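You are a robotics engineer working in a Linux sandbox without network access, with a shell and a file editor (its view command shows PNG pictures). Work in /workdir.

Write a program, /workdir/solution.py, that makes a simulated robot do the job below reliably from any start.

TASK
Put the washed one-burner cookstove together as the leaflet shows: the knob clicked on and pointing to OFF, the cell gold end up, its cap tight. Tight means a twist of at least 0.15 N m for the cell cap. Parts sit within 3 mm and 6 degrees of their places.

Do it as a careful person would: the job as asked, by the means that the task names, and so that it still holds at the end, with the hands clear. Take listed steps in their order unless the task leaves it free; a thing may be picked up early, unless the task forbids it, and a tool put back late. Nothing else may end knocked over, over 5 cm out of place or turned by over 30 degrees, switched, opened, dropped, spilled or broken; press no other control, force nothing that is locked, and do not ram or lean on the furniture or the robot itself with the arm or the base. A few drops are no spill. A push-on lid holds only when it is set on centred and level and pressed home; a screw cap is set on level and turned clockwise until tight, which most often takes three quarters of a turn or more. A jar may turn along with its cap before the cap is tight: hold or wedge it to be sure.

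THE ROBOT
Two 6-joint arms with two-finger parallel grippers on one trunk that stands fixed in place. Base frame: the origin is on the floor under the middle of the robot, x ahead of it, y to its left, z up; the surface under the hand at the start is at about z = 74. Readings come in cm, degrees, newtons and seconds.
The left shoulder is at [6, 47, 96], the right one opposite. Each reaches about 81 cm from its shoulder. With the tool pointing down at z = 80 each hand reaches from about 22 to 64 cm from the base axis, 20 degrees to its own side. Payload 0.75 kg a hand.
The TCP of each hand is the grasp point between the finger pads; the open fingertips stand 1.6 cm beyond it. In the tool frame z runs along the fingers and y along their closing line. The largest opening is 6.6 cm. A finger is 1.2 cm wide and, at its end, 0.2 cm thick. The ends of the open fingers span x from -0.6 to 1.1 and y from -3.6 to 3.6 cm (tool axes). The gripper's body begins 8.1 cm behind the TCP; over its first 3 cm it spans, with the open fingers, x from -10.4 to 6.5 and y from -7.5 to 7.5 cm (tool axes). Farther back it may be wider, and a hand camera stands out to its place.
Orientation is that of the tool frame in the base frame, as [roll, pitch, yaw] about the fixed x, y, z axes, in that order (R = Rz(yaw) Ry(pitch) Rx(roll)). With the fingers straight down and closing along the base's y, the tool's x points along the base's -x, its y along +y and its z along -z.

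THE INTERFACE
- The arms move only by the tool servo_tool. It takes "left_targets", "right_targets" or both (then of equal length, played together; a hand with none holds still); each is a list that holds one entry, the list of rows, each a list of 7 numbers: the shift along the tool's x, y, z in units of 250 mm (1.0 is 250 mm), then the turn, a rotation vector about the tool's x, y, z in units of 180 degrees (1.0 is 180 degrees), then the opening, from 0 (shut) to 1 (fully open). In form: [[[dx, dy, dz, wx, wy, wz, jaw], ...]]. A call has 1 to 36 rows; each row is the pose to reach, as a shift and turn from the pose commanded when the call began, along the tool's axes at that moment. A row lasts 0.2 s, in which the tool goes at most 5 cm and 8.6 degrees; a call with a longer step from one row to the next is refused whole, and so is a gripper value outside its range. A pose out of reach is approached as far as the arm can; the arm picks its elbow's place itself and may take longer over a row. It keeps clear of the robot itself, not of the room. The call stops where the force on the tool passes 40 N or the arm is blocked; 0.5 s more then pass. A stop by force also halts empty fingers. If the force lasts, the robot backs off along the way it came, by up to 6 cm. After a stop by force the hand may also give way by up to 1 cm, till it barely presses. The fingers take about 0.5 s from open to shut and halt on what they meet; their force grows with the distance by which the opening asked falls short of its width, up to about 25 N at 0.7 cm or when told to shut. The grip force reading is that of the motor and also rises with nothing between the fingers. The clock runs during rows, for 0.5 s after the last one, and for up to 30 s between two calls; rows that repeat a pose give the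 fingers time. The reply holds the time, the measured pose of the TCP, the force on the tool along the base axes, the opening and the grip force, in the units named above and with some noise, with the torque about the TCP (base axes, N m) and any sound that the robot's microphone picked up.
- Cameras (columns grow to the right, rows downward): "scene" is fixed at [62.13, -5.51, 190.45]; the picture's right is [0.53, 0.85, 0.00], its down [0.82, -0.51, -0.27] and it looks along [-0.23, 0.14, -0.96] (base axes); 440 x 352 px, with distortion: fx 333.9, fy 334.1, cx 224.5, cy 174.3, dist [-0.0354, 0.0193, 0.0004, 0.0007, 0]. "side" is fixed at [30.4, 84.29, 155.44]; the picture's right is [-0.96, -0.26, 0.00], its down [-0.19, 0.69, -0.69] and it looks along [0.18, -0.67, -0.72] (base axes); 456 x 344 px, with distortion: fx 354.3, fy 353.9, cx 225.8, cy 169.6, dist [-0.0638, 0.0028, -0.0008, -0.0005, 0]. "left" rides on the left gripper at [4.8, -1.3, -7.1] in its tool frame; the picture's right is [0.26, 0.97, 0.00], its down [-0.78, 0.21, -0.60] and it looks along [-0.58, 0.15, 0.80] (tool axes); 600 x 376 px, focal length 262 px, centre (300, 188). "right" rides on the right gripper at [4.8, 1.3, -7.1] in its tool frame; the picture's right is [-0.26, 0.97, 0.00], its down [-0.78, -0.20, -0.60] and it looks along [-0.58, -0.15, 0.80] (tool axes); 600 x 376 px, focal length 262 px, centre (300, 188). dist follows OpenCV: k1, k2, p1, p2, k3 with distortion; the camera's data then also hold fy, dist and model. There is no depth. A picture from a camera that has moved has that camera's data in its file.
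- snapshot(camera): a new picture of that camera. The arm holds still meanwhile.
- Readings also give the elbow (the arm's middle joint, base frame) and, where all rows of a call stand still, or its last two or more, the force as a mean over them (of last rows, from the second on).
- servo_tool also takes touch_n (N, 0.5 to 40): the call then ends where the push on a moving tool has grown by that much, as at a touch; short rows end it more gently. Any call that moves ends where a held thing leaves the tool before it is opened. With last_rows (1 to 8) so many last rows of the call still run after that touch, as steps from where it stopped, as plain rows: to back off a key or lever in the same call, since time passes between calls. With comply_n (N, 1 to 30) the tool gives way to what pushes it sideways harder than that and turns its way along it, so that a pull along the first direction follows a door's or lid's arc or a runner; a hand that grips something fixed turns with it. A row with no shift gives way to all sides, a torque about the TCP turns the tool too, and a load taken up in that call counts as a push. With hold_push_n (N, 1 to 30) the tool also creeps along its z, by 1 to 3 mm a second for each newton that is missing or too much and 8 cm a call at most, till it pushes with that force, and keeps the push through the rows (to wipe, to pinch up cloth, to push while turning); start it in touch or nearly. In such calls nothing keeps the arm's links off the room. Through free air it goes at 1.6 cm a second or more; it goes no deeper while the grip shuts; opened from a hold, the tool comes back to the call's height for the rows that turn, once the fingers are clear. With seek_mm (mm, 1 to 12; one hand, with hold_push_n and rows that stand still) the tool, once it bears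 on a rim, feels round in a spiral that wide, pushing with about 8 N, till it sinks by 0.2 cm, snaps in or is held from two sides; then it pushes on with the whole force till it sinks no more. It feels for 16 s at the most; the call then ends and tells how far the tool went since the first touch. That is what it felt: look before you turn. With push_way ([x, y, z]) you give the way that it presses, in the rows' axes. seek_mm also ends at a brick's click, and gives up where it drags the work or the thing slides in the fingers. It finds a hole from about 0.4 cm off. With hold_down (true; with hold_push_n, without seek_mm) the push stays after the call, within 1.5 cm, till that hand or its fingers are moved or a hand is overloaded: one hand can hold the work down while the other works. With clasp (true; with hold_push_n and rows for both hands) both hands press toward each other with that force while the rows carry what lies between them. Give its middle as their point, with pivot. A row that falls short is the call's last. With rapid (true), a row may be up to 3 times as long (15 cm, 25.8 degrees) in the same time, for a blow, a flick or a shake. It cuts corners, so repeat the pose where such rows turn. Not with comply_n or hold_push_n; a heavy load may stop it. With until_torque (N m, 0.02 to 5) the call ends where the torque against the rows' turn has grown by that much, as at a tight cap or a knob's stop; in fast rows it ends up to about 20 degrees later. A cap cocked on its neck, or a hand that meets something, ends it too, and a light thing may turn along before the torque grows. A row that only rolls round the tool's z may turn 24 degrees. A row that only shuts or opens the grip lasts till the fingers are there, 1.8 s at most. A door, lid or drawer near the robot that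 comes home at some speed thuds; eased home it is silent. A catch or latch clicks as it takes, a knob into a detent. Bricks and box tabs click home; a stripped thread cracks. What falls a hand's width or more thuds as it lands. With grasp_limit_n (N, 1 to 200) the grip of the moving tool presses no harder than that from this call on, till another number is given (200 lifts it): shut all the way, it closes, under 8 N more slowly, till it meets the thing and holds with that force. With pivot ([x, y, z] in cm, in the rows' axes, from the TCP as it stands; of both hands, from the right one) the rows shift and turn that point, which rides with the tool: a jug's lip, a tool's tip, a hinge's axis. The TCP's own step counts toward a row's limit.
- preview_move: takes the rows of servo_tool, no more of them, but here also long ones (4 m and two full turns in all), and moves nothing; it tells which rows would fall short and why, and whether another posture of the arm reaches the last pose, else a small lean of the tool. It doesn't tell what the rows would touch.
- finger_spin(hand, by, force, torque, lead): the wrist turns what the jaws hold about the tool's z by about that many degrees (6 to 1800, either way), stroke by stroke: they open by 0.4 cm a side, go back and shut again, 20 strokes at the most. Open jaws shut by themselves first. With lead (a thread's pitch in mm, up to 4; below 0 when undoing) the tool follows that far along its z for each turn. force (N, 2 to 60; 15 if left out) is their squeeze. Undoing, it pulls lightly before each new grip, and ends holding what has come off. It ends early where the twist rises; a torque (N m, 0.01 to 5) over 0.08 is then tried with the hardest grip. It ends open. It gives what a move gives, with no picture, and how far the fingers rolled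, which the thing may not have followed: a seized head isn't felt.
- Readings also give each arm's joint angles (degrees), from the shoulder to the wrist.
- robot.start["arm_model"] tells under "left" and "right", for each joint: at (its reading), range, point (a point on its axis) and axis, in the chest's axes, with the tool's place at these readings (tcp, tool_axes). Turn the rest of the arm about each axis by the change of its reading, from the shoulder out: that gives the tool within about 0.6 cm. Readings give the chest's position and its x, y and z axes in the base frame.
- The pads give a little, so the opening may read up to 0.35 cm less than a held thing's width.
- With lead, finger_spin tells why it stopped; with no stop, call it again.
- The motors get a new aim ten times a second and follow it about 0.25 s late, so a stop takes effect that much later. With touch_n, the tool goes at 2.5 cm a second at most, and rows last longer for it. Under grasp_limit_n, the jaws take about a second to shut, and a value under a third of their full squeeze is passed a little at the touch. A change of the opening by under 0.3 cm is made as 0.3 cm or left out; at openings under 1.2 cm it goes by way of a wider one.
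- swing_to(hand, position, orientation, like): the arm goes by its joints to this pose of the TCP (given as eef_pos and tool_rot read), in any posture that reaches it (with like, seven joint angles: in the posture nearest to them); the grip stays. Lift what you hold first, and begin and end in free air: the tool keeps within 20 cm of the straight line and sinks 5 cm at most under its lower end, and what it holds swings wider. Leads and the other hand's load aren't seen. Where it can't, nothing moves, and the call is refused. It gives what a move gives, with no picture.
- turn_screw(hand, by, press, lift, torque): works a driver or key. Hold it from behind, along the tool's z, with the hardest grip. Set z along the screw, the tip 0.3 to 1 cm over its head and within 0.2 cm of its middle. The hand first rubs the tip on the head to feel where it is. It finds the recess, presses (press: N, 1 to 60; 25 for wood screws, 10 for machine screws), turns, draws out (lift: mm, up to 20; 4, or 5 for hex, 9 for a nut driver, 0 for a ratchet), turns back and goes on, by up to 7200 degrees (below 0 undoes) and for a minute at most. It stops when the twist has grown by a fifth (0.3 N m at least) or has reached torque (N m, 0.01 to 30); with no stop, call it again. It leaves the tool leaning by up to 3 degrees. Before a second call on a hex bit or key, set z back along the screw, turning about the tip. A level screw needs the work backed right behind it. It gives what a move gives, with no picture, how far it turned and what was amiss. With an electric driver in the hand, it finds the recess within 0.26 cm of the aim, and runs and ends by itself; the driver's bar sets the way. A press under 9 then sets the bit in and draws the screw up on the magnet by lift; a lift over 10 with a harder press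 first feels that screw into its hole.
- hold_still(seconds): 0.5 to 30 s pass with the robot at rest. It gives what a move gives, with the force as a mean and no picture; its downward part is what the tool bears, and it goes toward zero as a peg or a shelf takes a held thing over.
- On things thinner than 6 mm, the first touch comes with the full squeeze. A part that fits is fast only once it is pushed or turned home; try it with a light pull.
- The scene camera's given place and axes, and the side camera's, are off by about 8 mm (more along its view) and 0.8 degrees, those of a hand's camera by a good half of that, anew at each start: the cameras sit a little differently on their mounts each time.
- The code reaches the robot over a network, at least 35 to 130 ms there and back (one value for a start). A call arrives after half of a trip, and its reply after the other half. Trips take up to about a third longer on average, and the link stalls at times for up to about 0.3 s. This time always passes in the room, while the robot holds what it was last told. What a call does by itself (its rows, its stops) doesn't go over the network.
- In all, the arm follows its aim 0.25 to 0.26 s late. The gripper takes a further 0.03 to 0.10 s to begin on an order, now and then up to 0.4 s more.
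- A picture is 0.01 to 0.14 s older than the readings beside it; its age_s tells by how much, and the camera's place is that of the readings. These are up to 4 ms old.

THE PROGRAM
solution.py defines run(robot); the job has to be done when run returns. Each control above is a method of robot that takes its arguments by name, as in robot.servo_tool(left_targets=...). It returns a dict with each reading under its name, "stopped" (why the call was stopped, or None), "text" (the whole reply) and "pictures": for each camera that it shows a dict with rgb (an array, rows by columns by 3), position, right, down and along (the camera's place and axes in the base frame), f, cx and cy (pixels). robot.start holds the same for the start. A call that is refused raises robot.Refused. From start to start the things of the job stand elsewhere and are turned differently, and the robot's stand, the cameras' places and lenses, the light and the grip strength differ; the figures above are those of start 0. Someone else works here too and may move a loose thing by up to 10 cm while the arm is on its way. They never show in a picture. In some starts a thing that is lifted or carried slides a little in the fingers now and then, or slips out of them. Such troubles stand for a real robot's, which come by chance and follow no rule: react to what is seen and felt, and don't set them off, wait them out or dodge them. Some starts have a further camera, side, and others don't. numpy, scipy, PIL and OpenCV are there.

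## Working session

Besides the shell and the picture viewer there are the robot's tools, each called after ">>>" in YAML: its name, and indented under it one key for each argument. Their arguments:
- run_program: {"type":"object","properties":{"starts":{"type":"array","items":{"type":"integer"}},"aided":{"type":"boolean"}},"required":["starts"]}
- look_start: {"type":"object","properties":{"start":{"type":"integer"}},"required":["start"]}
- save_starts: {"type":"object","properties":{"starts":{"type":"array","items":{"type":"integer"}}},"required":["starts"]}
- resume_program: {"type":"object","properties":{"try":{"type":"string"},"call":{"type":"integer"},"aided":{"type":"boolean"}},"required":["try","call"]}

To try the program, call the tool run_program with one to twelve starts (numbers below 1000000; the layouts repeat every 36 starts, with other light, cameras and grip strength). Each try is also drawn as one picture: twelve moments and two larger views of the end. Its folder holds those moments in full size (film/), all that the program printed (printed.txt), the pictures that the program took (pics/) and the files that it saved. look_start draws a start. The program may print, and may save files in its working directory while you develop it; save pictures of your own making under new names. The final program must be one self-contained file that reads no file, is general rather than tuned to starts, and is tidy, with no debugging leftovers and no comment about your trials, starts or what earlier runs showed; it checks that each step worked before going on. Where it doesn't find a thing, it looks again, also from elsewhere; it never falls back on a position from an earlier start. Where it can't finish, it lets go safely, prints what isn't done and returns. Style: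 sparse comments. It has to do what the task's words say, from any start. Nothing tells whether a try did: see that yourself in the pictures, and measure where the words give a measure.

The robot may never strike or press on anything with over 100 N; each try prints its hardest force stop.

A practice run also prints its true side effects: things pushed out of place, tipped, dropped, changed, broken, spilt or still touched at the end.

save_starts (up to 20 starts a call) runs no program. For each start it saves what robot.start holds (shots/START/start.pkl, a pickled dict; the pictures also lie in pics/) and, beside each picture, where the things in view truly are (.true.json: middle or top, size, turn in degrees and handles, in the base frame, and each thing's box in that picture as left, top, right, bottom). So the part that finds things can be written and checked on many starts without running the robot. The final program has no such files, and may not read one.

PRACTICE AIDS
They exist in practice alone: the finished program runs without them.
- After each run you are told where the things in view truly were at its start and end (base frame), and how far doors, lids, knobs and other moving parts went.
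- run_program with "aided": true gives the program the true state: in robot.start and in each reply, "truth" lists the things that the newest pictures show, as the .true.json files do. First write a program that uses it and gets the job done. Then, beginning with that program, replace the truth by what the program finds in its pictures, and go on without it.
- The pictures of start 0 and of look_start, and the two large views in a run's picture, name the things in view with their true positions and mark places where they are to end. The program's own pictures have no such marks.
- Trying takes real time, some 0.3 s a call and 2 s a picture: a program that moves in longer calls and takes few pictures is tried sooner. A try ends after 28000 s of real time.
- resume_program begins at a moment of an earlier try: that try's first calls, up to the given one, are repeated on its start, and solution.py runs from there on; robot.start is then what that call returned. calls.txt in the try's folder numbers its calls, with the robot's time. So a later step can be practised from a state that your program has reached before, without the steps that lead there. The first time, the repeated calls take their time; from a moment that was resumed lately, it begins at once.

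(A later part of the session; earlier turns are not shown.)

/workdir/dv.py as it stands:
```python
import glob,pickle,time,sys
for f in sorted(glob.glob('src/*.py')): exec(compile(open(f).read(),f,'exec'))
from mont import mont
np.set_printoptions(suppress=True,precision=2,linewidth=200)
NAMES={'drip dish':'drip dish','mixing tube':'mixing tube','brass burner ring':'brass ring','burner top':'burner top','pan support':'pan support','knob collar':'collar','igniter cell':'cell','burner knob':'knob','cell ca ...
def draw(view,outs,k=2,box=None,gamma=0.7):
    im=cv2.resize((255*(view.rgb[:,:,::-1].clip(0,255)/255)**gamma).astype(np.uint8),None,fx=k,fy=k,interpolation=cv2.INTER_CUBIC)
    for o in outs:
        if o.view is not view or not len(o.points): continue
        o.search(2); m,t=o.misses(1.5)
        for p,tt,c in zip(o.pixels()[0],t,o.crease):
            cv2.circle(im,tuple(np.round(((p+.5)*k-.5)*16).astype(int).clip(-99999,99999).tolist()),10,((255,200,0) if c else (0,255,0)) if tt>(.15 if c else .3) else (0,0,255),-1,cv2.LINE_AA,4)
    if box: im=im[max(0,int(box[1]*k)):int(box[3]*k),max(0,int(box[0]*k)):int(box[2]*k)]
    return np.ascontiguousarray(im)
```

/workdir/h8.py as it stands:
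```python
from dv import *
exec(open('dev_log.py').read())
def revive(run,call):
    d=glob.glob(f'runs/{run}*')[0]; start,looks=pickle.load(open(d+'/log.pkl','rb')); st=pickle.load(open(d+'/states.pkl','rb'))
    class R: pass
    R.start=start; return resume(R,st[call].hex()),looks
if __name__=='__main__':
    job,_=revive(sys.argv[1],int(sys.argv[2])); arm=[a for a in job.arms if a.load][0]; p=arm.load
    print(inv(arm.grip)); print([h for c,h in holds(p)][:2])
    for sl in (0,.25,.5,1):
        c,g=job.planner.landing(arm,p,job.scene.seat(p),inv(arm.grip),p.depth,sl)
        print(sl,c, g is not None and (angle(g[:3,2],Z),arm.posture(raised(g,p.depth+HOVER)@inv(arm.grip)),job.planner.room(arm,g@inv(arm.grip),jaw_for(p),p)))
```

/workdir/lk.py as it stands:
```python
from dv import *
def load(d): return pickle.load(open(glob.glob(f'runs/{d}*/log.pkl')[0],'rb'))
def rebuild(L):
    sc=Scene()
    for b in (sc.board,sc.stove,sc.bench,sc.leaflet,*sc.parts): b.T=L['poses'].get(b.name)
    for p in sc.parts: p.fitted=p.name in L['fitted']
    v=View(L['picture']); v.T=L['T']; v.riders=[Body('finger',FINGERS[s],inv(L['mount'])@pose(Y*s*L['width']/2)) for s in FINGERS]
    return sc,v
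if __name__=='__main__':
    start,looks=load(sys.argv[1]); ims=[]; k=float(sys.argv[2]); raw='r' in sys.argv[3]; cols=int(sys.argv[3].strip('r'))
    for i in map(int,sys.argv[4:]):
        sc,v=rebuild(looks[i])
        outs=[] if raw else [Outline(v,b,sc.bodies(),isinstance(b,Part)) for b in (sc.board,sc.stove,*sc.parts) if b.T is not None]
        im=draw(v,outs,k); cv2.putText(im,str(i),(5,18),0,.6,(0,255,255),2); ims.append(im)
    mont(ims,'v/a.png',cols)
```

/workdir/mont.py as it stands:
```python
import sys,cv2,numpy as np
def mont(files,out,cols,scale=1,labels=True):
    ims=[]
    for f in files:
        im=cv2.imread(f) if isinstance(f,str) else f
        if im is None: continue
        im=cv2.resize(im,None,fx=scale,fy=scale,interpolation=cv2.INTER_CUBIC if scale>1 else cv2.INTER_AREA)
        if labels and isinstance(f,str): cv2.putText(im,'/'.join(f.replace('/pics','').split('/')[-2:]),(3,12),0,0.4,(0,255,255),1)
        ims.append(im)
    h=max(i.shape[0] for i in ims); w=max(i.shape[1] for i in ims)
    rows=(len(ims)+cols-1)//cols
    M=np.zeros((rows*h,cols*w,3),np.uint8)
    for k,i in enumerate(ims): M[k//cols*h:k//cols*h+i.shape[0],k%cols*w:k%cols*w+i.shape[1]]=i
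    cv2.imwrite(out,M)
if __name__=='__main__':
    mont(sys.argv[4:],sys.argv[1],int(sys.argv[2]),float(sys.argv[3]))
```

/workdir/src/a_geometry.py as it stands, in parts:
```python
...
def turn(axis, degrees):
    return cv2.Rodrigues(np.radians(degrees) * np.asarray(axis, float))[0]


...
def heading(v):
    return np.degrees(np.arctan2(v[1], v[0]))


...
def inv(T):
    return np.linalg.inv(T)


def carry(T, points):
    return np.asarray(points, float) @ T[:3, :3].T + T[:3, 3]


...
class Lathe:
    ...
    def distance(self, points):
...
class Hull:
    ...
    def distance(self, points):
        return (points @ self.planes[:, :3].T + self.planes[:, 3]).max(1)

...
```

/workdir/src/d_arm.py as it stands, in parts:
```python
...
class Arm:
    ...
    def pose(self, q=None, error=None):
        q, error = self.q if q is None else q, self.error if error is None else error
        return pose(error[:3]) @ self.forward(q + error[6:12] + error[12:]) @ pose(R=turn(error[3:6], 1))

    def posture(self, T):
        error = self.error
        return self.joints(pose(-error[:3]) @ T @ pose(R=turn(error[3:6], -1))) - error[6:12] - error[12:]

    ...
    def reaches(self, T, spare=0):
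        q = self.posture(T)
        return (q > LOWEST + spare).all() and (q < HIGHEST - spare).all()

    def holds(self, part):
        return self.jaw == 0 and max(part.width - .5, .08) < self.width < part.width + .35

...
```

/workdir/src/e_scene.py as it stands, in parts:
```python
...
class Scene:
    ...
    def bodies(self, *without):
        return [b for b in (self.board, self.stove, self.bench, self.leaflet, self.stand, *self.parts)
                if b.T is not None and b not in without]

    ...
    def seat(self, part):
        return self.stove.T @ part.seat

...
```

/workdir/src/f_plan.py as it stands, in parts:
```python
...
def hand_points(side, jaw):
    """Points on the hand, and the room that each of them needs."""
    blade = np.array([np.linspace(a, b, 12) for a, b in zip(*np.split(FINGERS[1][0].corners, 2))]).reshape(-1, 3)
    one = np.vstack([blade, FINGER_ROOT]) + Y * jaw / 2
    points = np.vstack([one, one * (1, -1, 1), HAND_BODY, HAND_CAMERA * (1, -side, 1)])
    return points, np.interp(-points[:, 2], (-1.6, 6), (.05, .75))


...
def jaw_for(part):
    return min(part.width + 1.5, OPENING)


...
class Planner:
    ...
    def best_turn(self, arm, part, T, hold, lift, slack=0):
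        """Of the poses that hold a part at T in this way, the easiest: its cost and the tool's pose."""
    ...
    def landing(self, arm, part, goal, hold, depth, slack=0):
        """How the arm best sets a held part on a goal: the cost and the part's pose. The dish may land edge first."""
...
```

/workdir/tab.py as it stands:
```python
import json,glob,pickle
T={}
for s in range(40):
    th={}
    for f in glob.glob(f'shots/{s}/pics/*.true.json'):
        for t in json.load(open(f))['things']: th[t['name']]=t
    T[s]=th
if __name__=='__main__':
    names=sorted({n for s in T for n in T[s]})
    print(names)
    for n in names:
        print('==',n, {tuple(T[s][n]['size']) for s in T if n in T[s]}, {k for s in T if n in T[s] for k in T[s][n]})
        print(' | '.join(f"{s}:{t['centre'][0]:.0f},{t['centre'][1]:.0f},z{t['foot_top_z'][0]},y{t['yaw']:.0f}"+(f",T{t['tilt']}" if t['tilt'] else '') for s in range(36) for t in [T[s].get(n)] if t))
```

>>> run_program:
  starts: [0,20,16,6,14,5]
  aided: true

```text
start 0: the program ran to its end; ended at 632 s after 394 calls; force stops 0; side effects: none; picture: runs/022_start0/film.png
truly, at the start (base frame, cm): drip dish middle [55.5, -19.2, 76.0], turned 172.0 degrees; mixing tube middle [34.0, 27.5, 78.1], turned -90.0 degrees; brass burner ring middle [42.0, 47.7, 76.2], turned 82.0 degrees; burner top middle [29.0, 34.5, 76.1], turned 128.0 degrees; pan support middle [50.5, 34.0, 78.7], turned -90.0 degrees; knob collar middle [38.5, -12.0, 76.3], turned -90.0 degrees; igniter cell middle [38.7, -34.4, 76.5], turned 164.0 degrees; burner knob middle [28.9, -31.4, 76.6], turned -80.0 degrees; cell cap middle [41.4, -20.8, 76.4], turned 68.0 degrees; one-burner stove body middle [46.2, 6.8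, 79.9], turned -90.0 degrees; burner parts board middle [45.0, 8.0, 75.7], turned -90.0 degrees
truly, at the end (base frame, cm): drip dish middle [50.3, 8.1, 83.0], turned 150.0 degrees; mixing tube middle [50.2, 8.0, 82.9], turned -98.0 degrees; brass burner ring middle [50.2, 8.0, 86.1], turned 38.0 degrees; burner top middle [50.3, 8.0, 87.2], turned 68.0 degrees; pan support middle [50.3, 7.9, 85.7], turned -90.0 degrees; knob collar middle [36.2, 14.5, 82.6], turned -164.0 degrees; igniter cell middle [36.3, 0.5, 81.9], turned -154.0 degrees; burner knob middle [36.2, 14.5, 84.5], turned -90.0 degrees; cell cap middle [36.2, 0.5, 83.6], turned 66.0 degrees; roti box handle middle [42.5, -74.5, 76.1], turned -90.0 degrees; one-burner stove body middle [46.2, 6.7, 79.9], turned -90.0 degrees

start 20: the program ran to its end; ended at 410 s after 243 calls; force stops 0; side effects: none; picture: runs/022_start20/film.png
truly, at the start (base frame, cm): drip dish middle [68.0, -20.0, 76.0], turned 44.0 degrees; mixing tube middle [44.0, 32.5, 78.1], turned -90.0 degrees; brass burner ring middle [40.8, 42.1, 76.2], turned 47.0 degrees; burner top middle [51.0, 56.5, 74.9], turned 106.0 degrees; pan support middle [60.5, 39.0, 78.7], turned -90.0 degrees; knob collar middle [48.5, -7.0, 76.3], turned -90.0 degrees; igniter cell middle [51.3, -22.4, 77.7], turned -42.0 degrees; burner knob middle [41.4, -8.5, 76.6], turned -81.0 degrees; cell cap middle [37.1, -23.4, 75.9], turned 75.0 degrees; one-burner stove body middle [56.2, 11.8, 79.9], turned -90.0 degrees; burner parts board middle [55.0, 13.0, 75.7], turned -90.0 degrees
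truly, at the end (base frame, cm): drip dish middle [60.3, 12.9, 83.0], turned 101.0 degrees; mixing tube middle [60.2, 12.9, 82.9], turned -71.0 degrees; brass burner ring middle [60.3, 12.9, 86.1], turned 86.0 degrees; burner top middle [60.4, 12.9, 87.2], turned 120.0 degrees; pan support middle [60.2, 12.9, 85.7], turned -90.0 degrees; knob collar middle [45.5, 10.8, 82.6], turned -36.0 degrees; igniter cell middle [51.3, -22.4, 77.7], turned -42.0 degrees; burner knob middle [41.4, -8.5, 76.6], turned -81.0 degrees; cell cap middle [37.1, -23.4, 75.9], turned 75.0 degrees; roti box handle middle [52.5, -69.5, 76.1], turned -90.0 degrees; one-burner stove body middle [56.2, 11.7, 79.9], turned -90.0 degrees
collar: no grip in reach takes it to its seat
collar: no grip in reach takes it to its seat
collar: no grip in reach takes it to its seat
collar: no grip in reach takes it to its seat
collar: no grip in reach takes it to its seat
collar: no grip in reach takes it to its seat
collar: no grip in reach takes it to its seat
collar: no grip in reach takes it to its seat
collar: no grip in reach takes it to its seat
collar: no grip in reach takes it to its seat
collar: no grip in reach takes it to its seat
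collar: no grip in reach takes it to its seat
collar: no grip in reach takes it to its seat
collar: no grip in reach takes it to its seat
collar: no grip in reach takes it to its seat

start 16: the program ran to its end; ended at 769 s after 479 calls; force stops 0; side effects: none; picture: runs/022_start16/film.png
truly, at the start (base frame, cm): drip dish middle [60.7, -31.8, 76.0], turned -99.0 degrees; mixing tube middle [44.0, 27.5, 78.1], turned -90.0 degrees; brass burner ring middle [37.8, 36.3, 75.9], turned -175.0 degrees; burner top middle [40.2, 44.1, 76.1], turned 93.0 degrees; pan support middle [59.0, 43.3, 78.7], turned 180.0 degrees; knob collar middle [48.5, -12.0, 76.3], turned -90.0 degrees; igniter cell middle [48.1, -35.2, 76.5], turned -128.0 degrees; burner knob middle [39.7, -12.6, 76.6], turned 55.0 degrees; cell cap middle [48.1, -25.3, 76.4], turned -30.0 degrees; one-burner stove body middle [56.2, 6.8, 79.9], turned -90.0 degrees; burner parts board middle [55.0, 8.0, 75.7], turned -90.0 degrees
truly, at the end (base frame, cm): drip dish middle [60.3, 8.0, 83.0], turned 5.0 degrees; mixing tube middle [60.3, 7.9, 82.9], turned -136.0 degrees; brass burner ring middle [60.3, 7.9, 86.1], turned 14.0 degrees; burner top middle [60.2, 7.9, 87.2], turned -19.0 degrees; pan support middle [60.2, 7.8, 85.7], turned -179.0 degrees; knob collar middle [46.3, 14.4, 82.6], turned -157.0 degrees; igniter cell middle [46.2, 0.5, 81.9], turned -135.0 degrees; burner knob middle [46.2, 14.4, 84.5], turned -89.0 degrees; cell cap middle [46.2, 0.4, 83.6], turned -33.0 degrees; roti box handle middle [52.5, -74.5, 76.1], turned -90.0 degrees
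cap: it is not where it was seen

start 6: the program ran to its end; ended at 538 s after 289 calls; force stops 0; side effects: none; picture: runs/022_start6/film.png
truly, at the start (base frame, cm): drip dish middle [65.0, -36.9, 76.0], turned 94.0 degrees; mixing tube middle [39.0, 10.8, 78.1], turned -153.0 degrees; brass burner ring middle [39.7, 22.9, 76.2], turned -7.0 degrees; burner top middle [45.3, 35.2, 75.1], turned -167.0 degrees; pan support middle [59.4, 23.4, 78.7], turned -4.0 degrees; knob collar middle [48.5, -27.0, 76.3], turned -90.0 degrees; igniter cell middle [58.3, -47.9, 77.7], turned -13.0 degrees; burner knob middle [37.2, -16.2, 76.1], turned -93.0 degrees; cell cap middle [52.4, -35.3, 76.4], turned 128.0 degrees; one-burner stove body middle [56.2, -8.2, 79.9], turned -90.0 degrees; burner parts board middle [55.0, -7.0, 75.7], turned -90.0 degrees
truly, at the end (base frame, cm): drip dish middle [60.2, -6.9, 83.0], turned 143.0 degrees; mixing tube middle [60.2, -7.0, 82.9], turned -169.0 degrees; brass burner ring middle [60.2, -7.0, 86.1], turned 1.0 degrees; burner top middle [60.3, -7.1, 87.2], turned 70.0 degrees; pan support middle [60.2, -6.8, 85.7], turned 0.0 degrees; knob collar middle [46.3, -0.4, 82.6], turned -83.0 degrees; igniter cell middle [58.3, -47.9, 77.7], turned -13.0 degrees; burner knob middle [37.2, -16.2, 76.1], turned -93.0 degrees; cell cap middle [52.4, -35.3, 76.4], turned 128.0 degrees
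burner top: it needs another grip
knob: no grip in reach takes it to its seat
knob: no grip in reach takes it to its seat
knob: no grip in reach takes it to its seat
knob: no grip in reach takes it to its seat
knob: no grip in reach takes it to its seat
knob: no grip in reach takes it to its seat
knob: no grip in reach takes it to its seat
knob: no grip in reach takes it to its seat
knob: no grip in reach takes it to its seat
knob: no grip in reach takes it to its seat
knob: no grip in reach takes it to its seat
knob: no grip in reach takes it to its seat
knob: no grip in reach takes it to its seat
knob: no grip in reach takes it to its seat
knob: no grip in reach takes it to its seat
knob: no grip in reach takes it to its seat

start 14: the program ran to its end; ended at 512 s after 310 calls; force stops 16, the hardest at 51 N; side effects: none; picture: runs/022_start14/film.png
truly, at the start (base frame, cm): drip dish middle [56.7, -25.0, 76.0], turned 113.0 degrees; mixing tube middle [31.8, 47.3, 76.9], turned 166.0 degrees; brass burner ring middle [31.8, 30.4, 76.2], turned -57.0 degrees; burner top middle [45.0, 45.2, 75.1], turned -106.0 degrees; pan support middle [48.1, 28.4, 78.7], turned 167.0 degrees; knob collar middle [38.5, -17.0, 76.3], turned -90.0 degrees; igniter cell middle [37.1, -40.8, 75.3], turned -177.0 degrees; burner knob middle [48.4, -39.5, 76.1], turned -94.0 degrees; cell cap middle [28.8, -36.1, 76.4], turned -91.0 degrees; one-burner stove body middle [46.2, 1.8, 79.9], turned -90.0 degrees; burner parts board middle [45.0, 3.0, 75.7], turned -90.0 degrees
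truly, at the end (base frame, cm): drip dish middle [50.2, 3.1, 83.0], turned 97.0 degrees; mixing tube middle [50.2, 3.0, 82.9], turned 60.0 degrees; brass burner ring middle [50.3, 3.0, 86.1], turned -8.0 degrees; burner top middle [50.4, 3.0, 87.2], turned 147.0 degrees; pan support middle [50.2, 3.1, 85.7], turned 90.0 degrees; knob collar middle [36.2, 9.6, 82.6], turned -105.0 degrees; igniter cell middle [37.1, -40.8, 75.3], turned -177.0 degrees; burner knob middle [36.2, 9.5, 84.5], turned -90.0 degrees; cell cap middle [28.8, -36.1, 76.4], turned -91.0 degrees
 stopped in row 4 (right hand): the force on the tool passed its limit at 40 N (the readings are from after the stop); the commanded pose is now the measured one
cell: stopped in row 4 (right hand): the force on the tool passed its limit at 48 N (the readings are from after the stop); the commanded pose is now the measured one
cell: stopped in row 4 (right hand): the force on the tool passed its limit at 45 N (the readings are from after the stop); the commanded pose is now the measured one
cell: stopped in row 5 (right hand): the force on the tool passed its limit at 46 N (the readings are from after the stop); the commanded pose is now the measured one
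cell: stopped in row 5 (right hand): the force on the tool passed its limit at 46 N (the readings are from after the stop); the commanded pose is now the measured one
cell: stopped in row 5 (right hand): the force on the tool passed its limit at 40 N (the readings are from after the stop); the commanded pose is now the measured one
cell: stopped in row 5 (right hand): the force on the tool passed its limit at 47 N (the readings are from after the stop); the commanded pose is now the measured one
cell: stopped in row 5 (right hand): the force on the tool passed its limit at 46 N (the readings are from after the stop); the commanded pose is now the measured one
cell: stopped in row 5 (right hand): the force on the tool passed its limit at 45 N (the readings are from after the stop); the commanded pose is now the measured one
cell: stopped in row 5 (right hand): the force on the tool passed its limit at 46 N (the readings are from after the stop); the commanded pose is now the measured one
cell: stopped in row 5 (right hand): the force on the tool passed its limit at 51 N (the readings are from after the stop); the commanded pose is now the measured one
cell: stopped in row 5 (right hand): the force on the tool passed its limit at 47 N (the readings are from after the stop); the commanded pose is now the measured one
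cell: stopped in row 5 (right hand): the force on the tool passed its limit at 47 N (the readings are from after the stop); the commanded pose is now the measured one
cell: stopped in row 5 (right hand): the force on the tool passed its limit at 43 N (the readings are from after the stop); the commanded pose is now the measured one
cell: stopped in row 5 (right hand): the force on the tool passed its limit at 47 N (the readings are from after the stop); the commanded pose is now the measured one

start 5: the program ran to its end; ended at 582 s after 362 calls; force stops 0; side effects: none; picture: runs/022_start5/film.png
truly, at the start (base frame, cm): drip dish middle [56.2, -29.2, 76.0], turned 72.0 degrees; mixing tube middle [34.0, 22.5, 78.1], turned -90.0 degrees; brass burner ring middle [31.0, 33.5, 76.2], turned 95.0 degrees; burner top middle [30.2, 44.9, 75.6], turned 44.0 degrees; pan support middle [49.5, 32.6, 78.7], turned 86.0 degrees; knob collar middle [38.5, -17.0, 76.3], turned -90.0 degrees; igniter cell middle [30.3, -19.4, 77.7], turned -70.0 degrees; burner knob middle [29.0, -26.5, 76.6], turned -175.0 degrees; cell cap middle [32.0, -40.0, 75.8], turned -98.0 degrees; one-burner stove body middle [46.2, 1.8, 79.9], turned -90.0 degrees; burner parts board middle [45.0, 3.0, 75.7], turned -90.0 degrees
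truly, at the end (base frame, cm): drip dish middle [50.3, 3.1, 83.0], turned 151.0 degrees; mixing tube middle [50.3, 3.0, 82.9], turned -131.0 degrees; brass burner ring middle [50.3, 3.0, 86.1], turned 3.0 degrees; burner top middle [50.2, 3.0, 87.2], turned -87.0 degrees; pan support middle [50.3, 3.0, 85.7], turned 0.0 degrees; knob collar middle [36.3, 9.6, 82.6], turned -51.0 degrees; igniter cell middle [36.3, -4.4, 81.9], turned -60.0 degrees; burner knob middle [36.2, 9.5, 84.5], turned -90.0 degrees; cell cap middle [36.2, -4.5, 83.6], turned -83.0 degrees; roti box handle middle [42.5, -79.5, 76.1], turned -90.0 degrees
knob: it is not where it was seen
```

```bash
cd /workdir && for s in 0 16 5; do echo == $s; grep -E "twist|stroke|press|snap|finish (knob|cap)" runs/022_start$s/log.txt | cut -c1-150 | awk '{ if ($3=="twist") printf "%s:%s ", $4, $8; else print "\n" $0 }' | grep -v '^$'; done
```

```text
== 0
 253  405.0 press 0.7 lag [-0.12  0.   -0.83] F [-1.  2. 19.] w 1.27
 254  406.2 ** servo_tool {'heard': 'snap'} ['heard: snap']
 254  406.2 press 0.6 lag [-0.1  -0.04 -1.34] F [-3.  5. 29.] w 1.27
 257  411.0 finish knob True
 320  505.5 stroke left tilt 0 span 330
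20:0.02 20:0.04 20:0.01 20:0.02 20:0.01 20:0.03 20:0.04 20:0.09 20:0.02 20:0.04 20:0.05 20:0.07 20:0.09 20:0.02 20:0.03 20:0.07 10:0.04 
 349  551.8 stroke left tilt 0 span 330
20:0.01 20:0.04 20:0.01 20:0.09 20:0.05 20:0.07 20:0.04 20:0.07 20:0.03 20:0.05 20:0.09 20:0.08 20:0.05 20:0.08 20:0.07 20:0.04 10:0.08 
 377  597.8 stroke left tilt 0 span 330
20:0.02 20:0.05 20:0.01 20:0.03 20:0.25 5:0.35 
 393  628.5 finish cap True
== 16
 283  467.2 press 0.7 lag [ 0.15  0.03 -0.66] F [ 1. -1. 20.] w 1.23
 284  468.4 ** servo_tool {'heard': 'snap'} ['heard: snap']
 284  468.4 press 0.6 lag [ 0.15 -0.01 -1.17] F [-3.  3. 24.] w 1.23
 287  473.2 finish knob True
 354  576.5 stroke left tilt 12 span 110
20:0.01 20:0.08 20:0.06 20:0.05 20:0.16 10:0.18 
 371  605.5 stroke left tilt 12 span 110
5:-0.02 20:-0.00 20:-0.02 20:0.03 20:0.04 20:0.02 5:0.17 
 390  633.1 stroke left tilt 12 span 110
5:-0.01 20:0.01 20:0.01 20:0.03 20:0.09 20:0.11 5:0.14 
 409  660.2 stroke left tilt 12 span 110
5:-0.01 20:0.00 20:-0.03 20:0.02 20:-0.02 20:0.08 5:0.18 
 426  685.1 stroke left tilt 12 span 110
5:0.01 20:0.01 20:0.01 20:0.04 20:0.03 20:0.03 5:0.07 
 443  711.0 stroke left tilt 12 span 110
20:0.05 20:0.06 20:0.09 20:0.04 20:0.06 10:0.12 
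 460  737.7 stroke left tilt 12 span 110
20:0.03 20:0.01 20:0.11 20:0.06 20:0.36 
 478  765.2 finish cap True
== 5
 235  380.5 ** servo_tool {'heard': 'snap'} ['heard: snap']
 235  380.5 press 0.7 lag [-0.05 -0.08 -0.88] F [-2.  3. 21.] w 1.22
 238  385.2 finish knob True
 292  466.3 stroke right tilt 0 span 320
20:0.01 20:-0.00 20:0.02 20:0.04 20:0.01 20:0.02 20:0.02 20:0.03 20:0.09 20:0.10 20:0.05 20:0.05 20:0.04 20:0.07 20:0.01 20:0.02 
 319  505.3 stroke right tilt 0 span 320
20:0.05 20:0.00 20:-0.01 20:0.03 20:0.01 20:0.00 20:0.02 20:0.06 20:0.09 20:0.06 20:0.03 20:0.08 20:0.10 20:0.08 20:0.08 20:0.04 
 345  547.6 stroke right tilt 0 span 320
20:0.02 20:-0.02 20:0.00 20:-0.04 20:0.02 20:0.38 
 361  577.6 finish cap True
```

View /workdir/runs/022_start0/film.png

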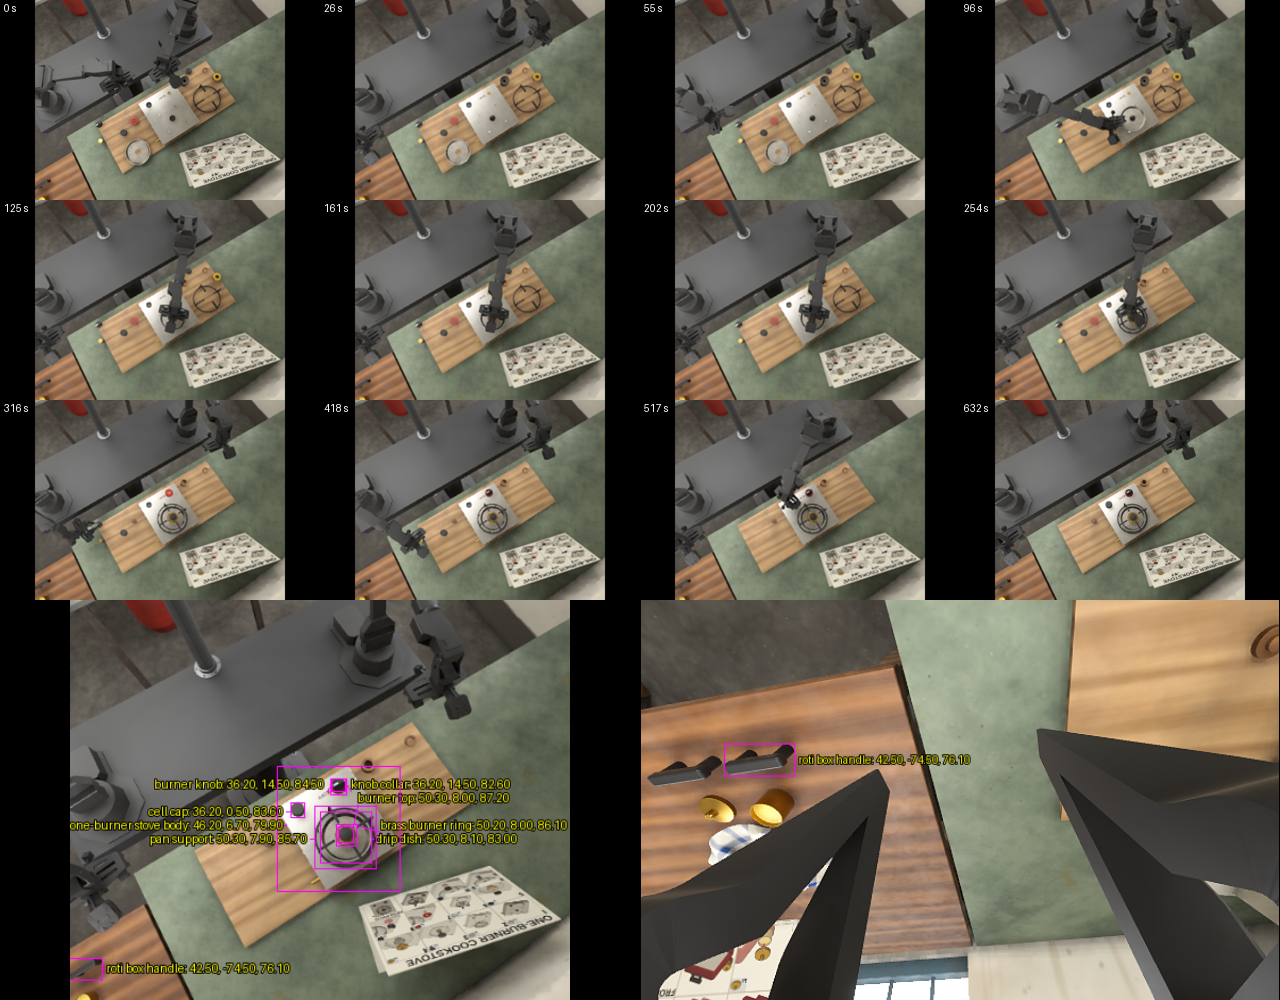

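```bash
cd /workdir && cat > h9.py <<'E'
from h8 import *
job,_=revive(sys.argv[1],int(sys.argv[2])); sc=job.scene; pl=job.planner; p=[p for p in sc.parts if p.name==sys.argv[3]][0]
print(p.T, inv(sc.stove.T)@p.T)
for arm in job.arms:
    for c,h in holds(p):
        rs=[]
        for spin in range(0,360,p.period or 15):
            tool=p.T@pose(R=turn(Z,spin))@h
            if tool[2,2]<-.3 and arm.reaches(tool):
                pts,needs=hand_points(arm.side,jaw_for(p)); pts=carry(tool,pts)
                d=[((b.distance(pts)-needs).min(),b.name,(b.distance(pts)-needs).argmin()) for b in sc.bodies(p)]
                rs.append(min(d))
        b=max(rs) if rs else None
        print(arm.name,round(c,1),round(heading((-h[2,2],h[0,2]))),'take',round(pl.best_turn(arm,p,p.T,h,p.lift)[0],1),'put',round(pl.landing(arm,p,sc.seat(p),h,p.depth)[0],1),b and (round(b[0],2),b[1],hand_points(arm.side,jaw_for(p))[0][b[2]]), arm.posture(p.T@h).round() if p.period else '')
E
grep -n "no grip" runs/022_start20/log.txt | head -1;  grep -n "no grip" runs/022_start6/log.txt | head -1; grep -B22 -m1 "no grip" runs/022_start20/log.txt | cut -c1-220; grep -A14 -m1 "move cell" runs/022_start14/log.txt | cut -c1-220
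```

```text
342: 236  381.5 !! Setback move no grip in reach takes it to its seat
422: 284  490.5 !! Setback move no grip in reach takes it to its seat
 223  362.8   set_jaw 0.0 lag [0.44 0.32 0.84] F [-7. -8.  3.] w 4.65
 224  364.4 glide miss [ 0.05 -0.17 -0.16 -0.51  0.06 -0.36] lag [0.52 0.47 2.78] F [ 4.  6. -5.] w 4.65 load [  2.6  -26.41  -4.65]
 225  364.4 place_load 0.56 grip moved [-0.13  0.01  0.08 -0.08  0.81  0.06]
 225  364.4 look #42 right q [ 51.  44.  82. -43.  36.  76.] cam 0.76 [-0.02 -0.04 -0.04 -0.13  0.04  0.02] collar seat [  2.72 -26.44  -4.67] tilt [-0.6  0.9] | true [48.7, -7.0, 78.0] T0 y-90.0 err [-0.13 -0.1  -0.01]
 227  370.8 set_jaw 0.0 lag [0.04 0.23 0.75] F [3. 5. 2.] w 4.65 load [-0.81 -8.64  1.33]
 227  370.8 travel right to [45.13 11.8  85.52] tilt 36 miss [-0.02  0.07  0.03 -0.15 -0.35  0.19] lag [0.04 0.23 0.75] F [3. 5. 2.] w 4.65 load [-0.81 -8.64  1.33]
 228  370.8 place_load 0.71 grip moved [-0.03 -0.02  0.07  0.09 -0.37 -0.07]
 228  370.8 look #43 right q [55. 55. 47.  5. 41. -8.] cam 0.81 [-0.08 -0.07 -0.11  0.13  0.09 -0.39] collar seat [-0.85 -8.64  1.18] tilt [ 0.3 -0.5] | true [45.3, 10.8, 83.9] T1 y-36.0 err [-0.18 -0.1  -0.06]
 229  372.9 glide miss [ 0.11  0.01  0.21  0.09 -0.2  -0.02] lag [0.32 0.25 1.06] F [ -8. -10.   1.] w 4.65 load [-0.68 -8.68  0.57]
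 230  372.9 place_load 0.62 grip moved [-0.01  0.    0.03 -0.03 -0.31  0.02]
 230  372.9 look #44 right q [55. 56. 46.  5. 41. -9.] cam 0.79 [-0.02 -0.04 -0.09 -0.03  0.1  -0.11] collar seat [-0.69 -8.69  0.46] tilt [ 0.3 -0.2] | true [45.5, 10.7, 83.2] T1 y-36.0 err [-0.21 -0.05 -0.08]
 230  372.9 > trim [0.11 0.01 0.16]
 230  372.9 trim miss [0.11 0.01 0.16] lag [0.32 0.25 1.06] F [ -8. -10.   1.] w 4.65 load [-0.69 -8.69  0.46]
 230  372.9 > lower 
 231  375.1   glide miss [ 0.07 -0.04  0.11  0.04 -0.16  0.31] lag [0.15 0.58 1.18] F [-10. -13.   3.] w 4.65 load [-0.72 -8.74 -0.12]
 232  376.7   glide miss [ 0.14  0.04  0.48  0.21 -0.29  0.14] lag [-0.08  0.18  0.09] F [-5. -7.  7.] w 4.65 load [-0.65 -8.65 -0.14]
 233  377.9   relax lag [0.36 0.4  2.3 ] F [ -7. -10.  -1.] w 4.65 load [-0.65 -8.64  0.05]
 233  377.9 lower left -0.14
 234  379.3 set_jaw 6.3 lag [0.34 0.37 2.28] F [ 2.  3. -0.] w 6.33
 235  381.5 glide miss [ 0.12  0.12  0.1  -0.07 -0.36  0.16] lag [0.34 0.17 3.53] F [ 8. 14. -1.] w 6.33
 236  381.5 look #45 right q [54. 49. 55.  5. 39. -9.] cam 0.82 [-0.02 -0.04 -0.01  0.06  0.05 -0.21]
 236  381.5 settle 0.84 collar seat [-0.45 -8.35 -0.32] tilt [0.1 0.1] | true [45.5, 10.8, 82.6] T0 y-36.0 err [ 0.02  0.16 -0.26]
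 236  381.5 !! Setback move no grip in reach takes it to its seat
 222  381.1 move cell right tilt 62 cost 2.8 rest False
 222  381.1 > grasp cell
 225  390.6   set_jaw 4.7 lag [-0.3  -0.66 -1.13] F [-9. 12. 30.] w 4.72
 225  390.6   travel right to [ 38.46 -47.52  77.32] tilt 62 miss [ 0.67  0.45  1.35 -0.38 -2.02  0.93] lag [-0.3  -0.66 -1.13] F [-9. 12. 30.] w 4.72
 226  390.6   look #46 right q [-25.  41. 111.  46.  78.  27.] cam 0.59 [-0.21 -0.03 -0.09  0.04  0.35  0.27]
 226  390.6   settle 0.75 cell seat [  0.88 -33.99  -4.17] tilt [88.9  5.1] | true [37.1, -40.8, 75.3] T90 y-177.0 err [-0.05 -0.23 -0.03]
 227  392.9   glide miss [ 1.1  -0.65  1.35 -0.49 -2.65 -0.29] lag [-1.06  0.75 -1.15] F [ 3. -5. 34.] w 4.12
 227  392.9   > trim [ 1.13 -0.66  1.33]
 228  394.9     glide miss [ 1.05 -0.54  0.97 -1.19 -2.42 -0.11] lag [-1.16  0.77 -0.86] F [ 4. -6. 31.] w 4.12
 229  396.6     glide miss [ 0.91 -0.49  0.75 -0.88 -2.09  0.12] lag [-1.17  0.78 -0.66] F [11. -8. 22.] w 4.12
 230  398.2     glide miss [ 0.7  -0.42  0.47 -1.11 -2.59  0.36] lag [-1.09  0.78 -0.42] F [11. -8. 15.] w 4.12
 231  399.6     glide miss [ 0.4  -0.33  0.26 -0.68 -1.98  0.41] lag [-0.93  0.76 -0.17] F [ 11. -10.  12.] w 4.12
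 232  400.9     glide miss [ 0.14 -0.24  0.18 -0.33 -1.35  0.46] lag [-0.75  0.72 -0.07] F [ 10. -10.  10.] w 4.12
 233  402.1   trim miss [-0.04 -0.04  0.35] lag [-0.67  0.71  0.03] F [ 6. -7. 11.] w 4.12
 234  404.3   ** servo_tool {'stopped': 'stopped in row 9 (right hand): the force on the tool passed its limit at 40 N (the readings are from after the stop); the commanded pose is now the measured one', 'stops so far': 
```

```bash
cd /workdir && python3 - <<'E'
import cv2,glob
from mont import mont
ims=[cv2.resize(cv2.imread(glob.glob(f'shots/{s}/pics/*scene.png')[0]),None,fx=1.8,fy=1.8,interpolation=cv2.INTER_CUBIC) for s in (0,14,6,20)]
mont(ims,'v/a.png',2)
from tab import T
for s in (0,14,6): print({k:v['centre'] for k,v in T[s].items()})
E
python3 h9.py 022_start20 236 collar; python3 h9.py 022_start6 284 knob | grep -v "^left"
```

```text
{'drip dish': [55.5, -19.2, 76.0], 'mixing tube': [34.0, 27.5, 78.1], 'brass burner ring': [42.0, 47.7, 76.2], 'burner top': [29.0, 34.5, 76.1], 'pan support': [50.5, 34.0, 78.7], 'knob collar': [38.5, -12.0, 76.3], 'igniter cell': [38.7, -34.4, 76.5], 'burner knob': [28.9, -31.4, 76.6], 'cell cap': [41.4, -20.8, 76.4], 'one-burner stove body': [46.2, 6.8, 79.9], 'burner parts board': [45.0, 8.0, 75.7]}
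{'drip dish': [56.7, -25.0, 76.0], 'mixing tube': [31.8, 47.3, 76.9], 'brass burner ring': [31.8, 30.4, 76.2], 'burner top': [45.0, 45.2, 75.1], 'pan support': [48.1, 28.4, 78.7], 'knob collar': [38.5, -17.0, 76.3], 'igniter cell': [37.1, -40.8, 75.3], 'burner knob': [48.4, -39.5, 76.1], 'cell cap': [28.8, -36.1, 76.4], 'one-burner stove body': [46.2, 1.8, 79.9], 'burner parts board': [45.0, 3.0, 75.7]}
{'drip dish': [65.0, -36.9, 76.0], 'mixing tube': [39.0, 10.8, 78.1], 'brass burner ring': [39.7, 22.9, 76.2], 'burner top': [45.3, 35.2, 75.1], 'pan support': [59.4, 23.4, 78.7], 'knob collar': [48.5, -27.0, 76.3], 'igniter cell': [58.3, -47.9, 77.7], 'burner knob': [37.2, -16.2, 76.1], 'cell cap': [52.4, -35.3, 76.4], 'one-burner stove body': [56.2, -8.2, 79.9], 'burner parts board': [55.0, -7.0, 75.7]}
[[ 0.72 -0.7   0.   45.69]
 [ 0.7   0.72 -0.   12.49]
 [-0.    0.    1.   81.88]
 [ 0.    0.    0.    1.  ]] [[  0.71  -0.71   0.   -14.45]
 [  0.71   0.71  -0.    -1.85]
 [ -0.     0.     1.    -0.32]
 [  0.     0.     0.     1.  ]]
left 0.0 0 take inf put 0.0 (np.float64(-0.16), 'stove', array([-0.18, -3.32,  1.58])) 
left 0.1 6 take inf put 0.0 (np.float64(-0.16), 'stove', array([ 0.82, -3.32,  1.58])) 
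left 0.3 12 take inf put 0.0 (np.float64(-0.15), 'stove', array([0.82, 3.32, 1.58])) 
left 0.7 18 take inf put 0.0 (np.float64(-0.15), 'stove', array([0.82, 3.32, 1.58])) 
left 1.2 24 take inf put 0.0 (np.float64(-0.15), 'stove', array([0.82, 3.32, 1.58])) 
left 1.9 30 take inf put 0.5 (np.float64(-0.15), 'stove', array([0.82, 3.32, 1.58])) 
left 2.5 35 take inf put 1.1 (np.float64(-0.15), 'stove', array([0.82, 3.32, 1.58])) 
left 3.3 40 take inf put 1.2 (np.float64(-0.16), 'stove', array([0.82, 3.32, 1.58])) 
left 4.2 45 take inf put 1.3 (np.float64(-0.16), 'stove', array([0.82, 3.32, 1.58])) 
left 0.2 -10 take inf put 0.0 (np.float64(-0.16), 'stove', array([-0.18,  3.32,  1.58])) 
left 0.8 -20 take inf put 0.1 (np.float64(-0.16), 'stove', array([-0.18,  3.32,  1.58])) 
left 1.9 -30 take inf put 0.3 (np.float64(-0.15), 'stove', array([-0.18,  3.32,  1.58])) 
left 3.3 -40 take inf put 0.5 (np.float64(-0.15), 'stove', array([-0.18, -3.32,  1.58])) 
left 5.2 -50 take inf put 0.7 (np.float64(-0.16), 'stove', array([-0.18,  3.32,  1.58])) 
left 7.4 -60 take inf put 0.9 (np.float64(-0.16), 'stove', array([-0.18,  3.32,  1.58])) 
right 0.0 0 take inf put inf None 
right 0.1 6 take inf put inf None 
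right 0.3 12 take inf put inf None 
right 0.7 18 take inf put inf None 
right 1.2 24 take inf put inf None 
right 1.9 30 take inf put inf (np.float64(-0.16), 'stove', array([ 0.82, -3.32,  1.58])) 
right 2.5 35 take inf put inf (np.float64(-0.16), 'stove', array([ 0.82, -3.32,  1.58])) 
right 3.3 40 take inf put inf (np.float64(-0.16), 'stove', array([ 0.82, -3.32,  1.58])) 
right 4.2 45 take inf put inf (np.float64(-0.16), 'stove', array([ 0.82, -3.32,  1.58])) 
right 0.2 -10 take inf put inf None 
right 0.8 -20 take inf put inf None 
right 1.9 -30 take inf put inf (np.float64(-0.16), 'stove', array([-0.18,  3.32,  1.58])) 
right 3.3 -40 take inf put inf (np.float64(-0.16), 'stove', array([-0.18,  3.32,  1.58])) 
right 5.2 -50 take inf put inf (np.float64(-0.16), 'stove', array([-0.18,  3.32,  1.58])) 
right 7.4 -60 take inf put inf (np.float64(-0.16), 'stove', array([-0.18,  3.32,  1.58])) 
[[  0.08  -0.51   0.86  48.54]
 [  0.21  -0.83  -0.51 -33.64]
 [  0.97   0.22   0.04  77.36]
 [  0.     0.     0.     1.  ]] [[  0.08  -0.5    0.86  -9.81]
 [  0.21  -0.84  -0.51 -27.23]
 [  0.97   0.22   0.04  -4.84]
 [  0.     0.     0.     1.  ]]
right 0.0 0 take inf put inf None [   2.   93.   12.   63.  145. -104.]
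right 0.1 6 take inf put inf None [  1.  95.  12.  70. 146. -99.]
right 0.3 12 take inf put inf None [  1.  97.  12.  78. 147. -94.]
right 0.7 18 take inf put inf None [  1.  99.  12.  86. 148. -88.]
right 1.2 24 take inf put inf None [  1. 101.  12.  94. 147. -82.]
right 1.9 30 take inf put inf None [  1. 103.  12. 102. 147. -77.]
right 2.5 35 take inf put inf None [  1. 104.  12. 109. 146. -72.]
right 3.3 40 take inf put inf None [  1. 106.  12. 115. 145. -68.]
right 4.2 45 take inf put inf None [  1. 107.  12. 121. 144. -64.]
right 0.2 -10 take inf put 4.3 None [   2.   90.   12.   52.  143. -112.]
right 0.8 -20 take inf put 1.1 None [   4.   88.   12.   41.  139. -118.]
right 1.9 -30 take inf put 3.3 None [   5.   85.   12.   32.  135. -123.]
right 3.3 -40 take inf put 4.7 None [   7.   83.   12.   24.  130. -126.]
right 5.2 -50 take inf put 5.1 None [   9.   74.   26.   16.  118. -131.]
right 7.4 -60 take inf put inf (np.float64(-0.9), 'cap', array([ 0.82, -1.38,  1.58])) [  11.   62.   45.    9.  103. -133.]
right 0.0 0 take inf put inf None [  2.  94.  12.  63. 145.  75.]
right 0.1 -6 take inf put inf None [  2.  92.  12.  56. 144.  70.]
right 0.3 -12 take inf put 2.9 None [  2.  90.  12.  49. 142.  66.]
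right 0.7 -18 take inf put 0.2 None [  3.  89.  12.  43. 140.  63.]
right 1.2 -24 take inf put 0.3 None [  4.  87.  12.  37. 137.  59.]
right 1.9 -30 take inf put 1.8 None [  5.  85.  12.  32. 135.  57.]
right 2.5 -35 take inf put 3.8 None [  5.  84.  12.  28. 133.  55.]
right 3.3 -40 take inf put 4.3 None [  6.  83.  12.  24. 130.  53.]
right 4.2 -45 take inf put 4.3 None [  7.  82.  12.  20. 128.  52.]
right 0.2 10 take inf put inf None [  1.  97.  12.  75. 147.  84.]
right 0.8 20 take inf put inf None [  1. 100.  12.  88. 148.  93.]
right 1.9 30 take inf put inf None [  1. 103.  12. 102. 147. 103.]
right 3.3 40 take inf put inf None [  1. 106.  12. 115. 145. 111.]
right 5.2 50 take inf put inf None [  2. 109.  12. 127. 142. 119.]
right 7.4 60 take inf put inf None [  3. 112.  12. 137. 139. 125.]
```

View /workdir/v/a.png

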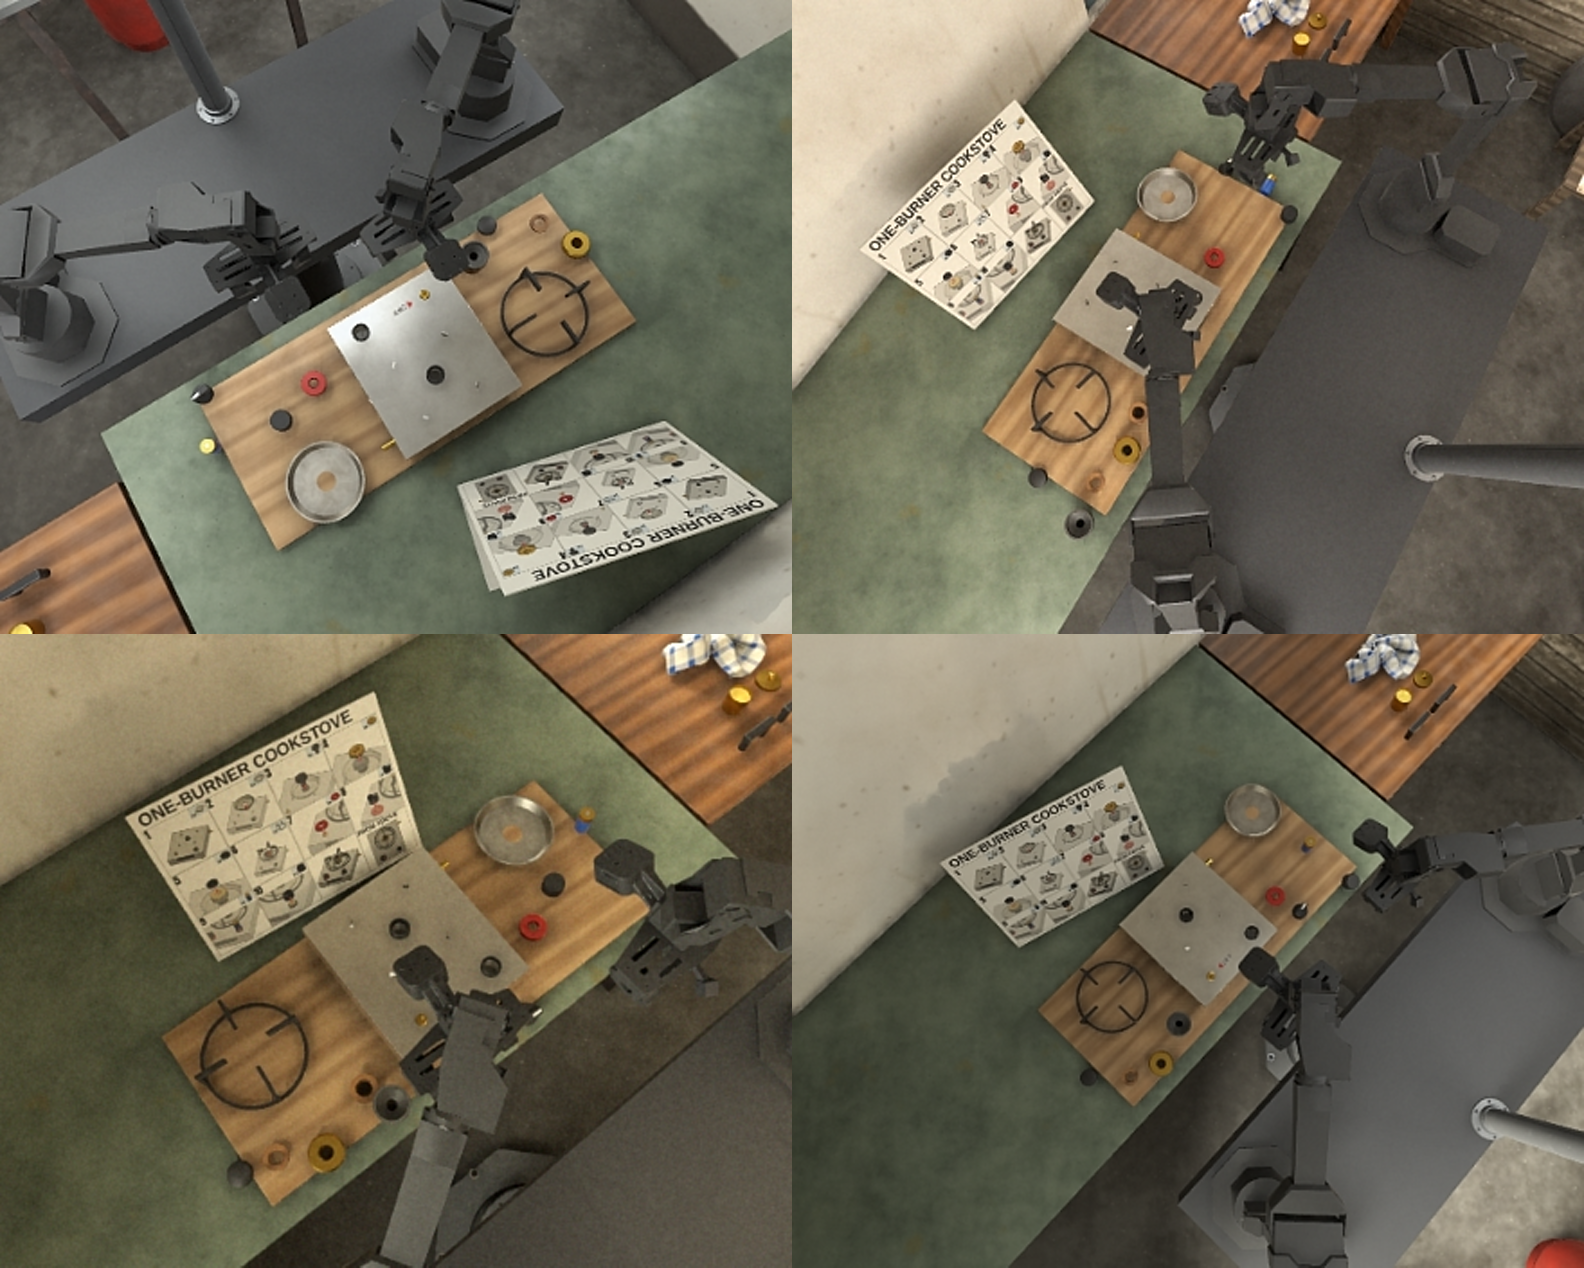

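```bash
cd /workdir && grep -A10 -m1 "  find_parts\| find_parts $" runs/022_start6/log.txt | cut -c1-200; python3 lk.py 022_start6 0.9 3 0 1 2 5 6 7 8 9 3
```

```text
  34   52.7 find_parts 
drip dish seat [  4.83 -29.97  -6.86] tilt [0.5 0.9] | true [65.0, -36.9, 76.0] T0 y94.0 err [-0.05 -0.02  0.2 ]
mixing tube unknown
brass ring seat [-20.49  29.85  -9.95] tilt [ 0.7 -0.9] | true [39.7, 22.9, 76.2] T0 y-7.0 err [-0.02  0.02  0.  ]
burner top seat [-14.78  42.5  -12.08] tilt [13.6 -0.2] | true [45.3, 35.2, 75.1] T12 y-167.0 err [0.11 0.15 0.08]
pan support seat [-0.72 30.34 -6.95] tilt [ 0.  -0.1] yaw -4.0 | true [59.4, 23.4, 78.7] T0 y-4.0 err [ 0.06 -0.01  0.02]
collar seat [  2.31 -26.55  -6.36] tilt [ 0.2 -0. ] | true [48.5, -27.0, 76.3] T0 y-90.0 err [-0.07  0.02 -0.  ]
knob unknown
cell seat [ 12.23 -33.54  -4.14] tilt [-0.4  0.2] | true [58.3, -47.9, 77.7] T0 y-13.0 err [ 0.04 -0.06  0.06]
cap seat [  6.3  -20.85  -7.72] tilt [ 1.9 -1.4] | true [52.4, -35.3, 76.4] T0 y128.0 err [-0.02 -0.02  0.06]
  34   52.7 move drip dish right tilt 32 cost 0.8 rest False
```

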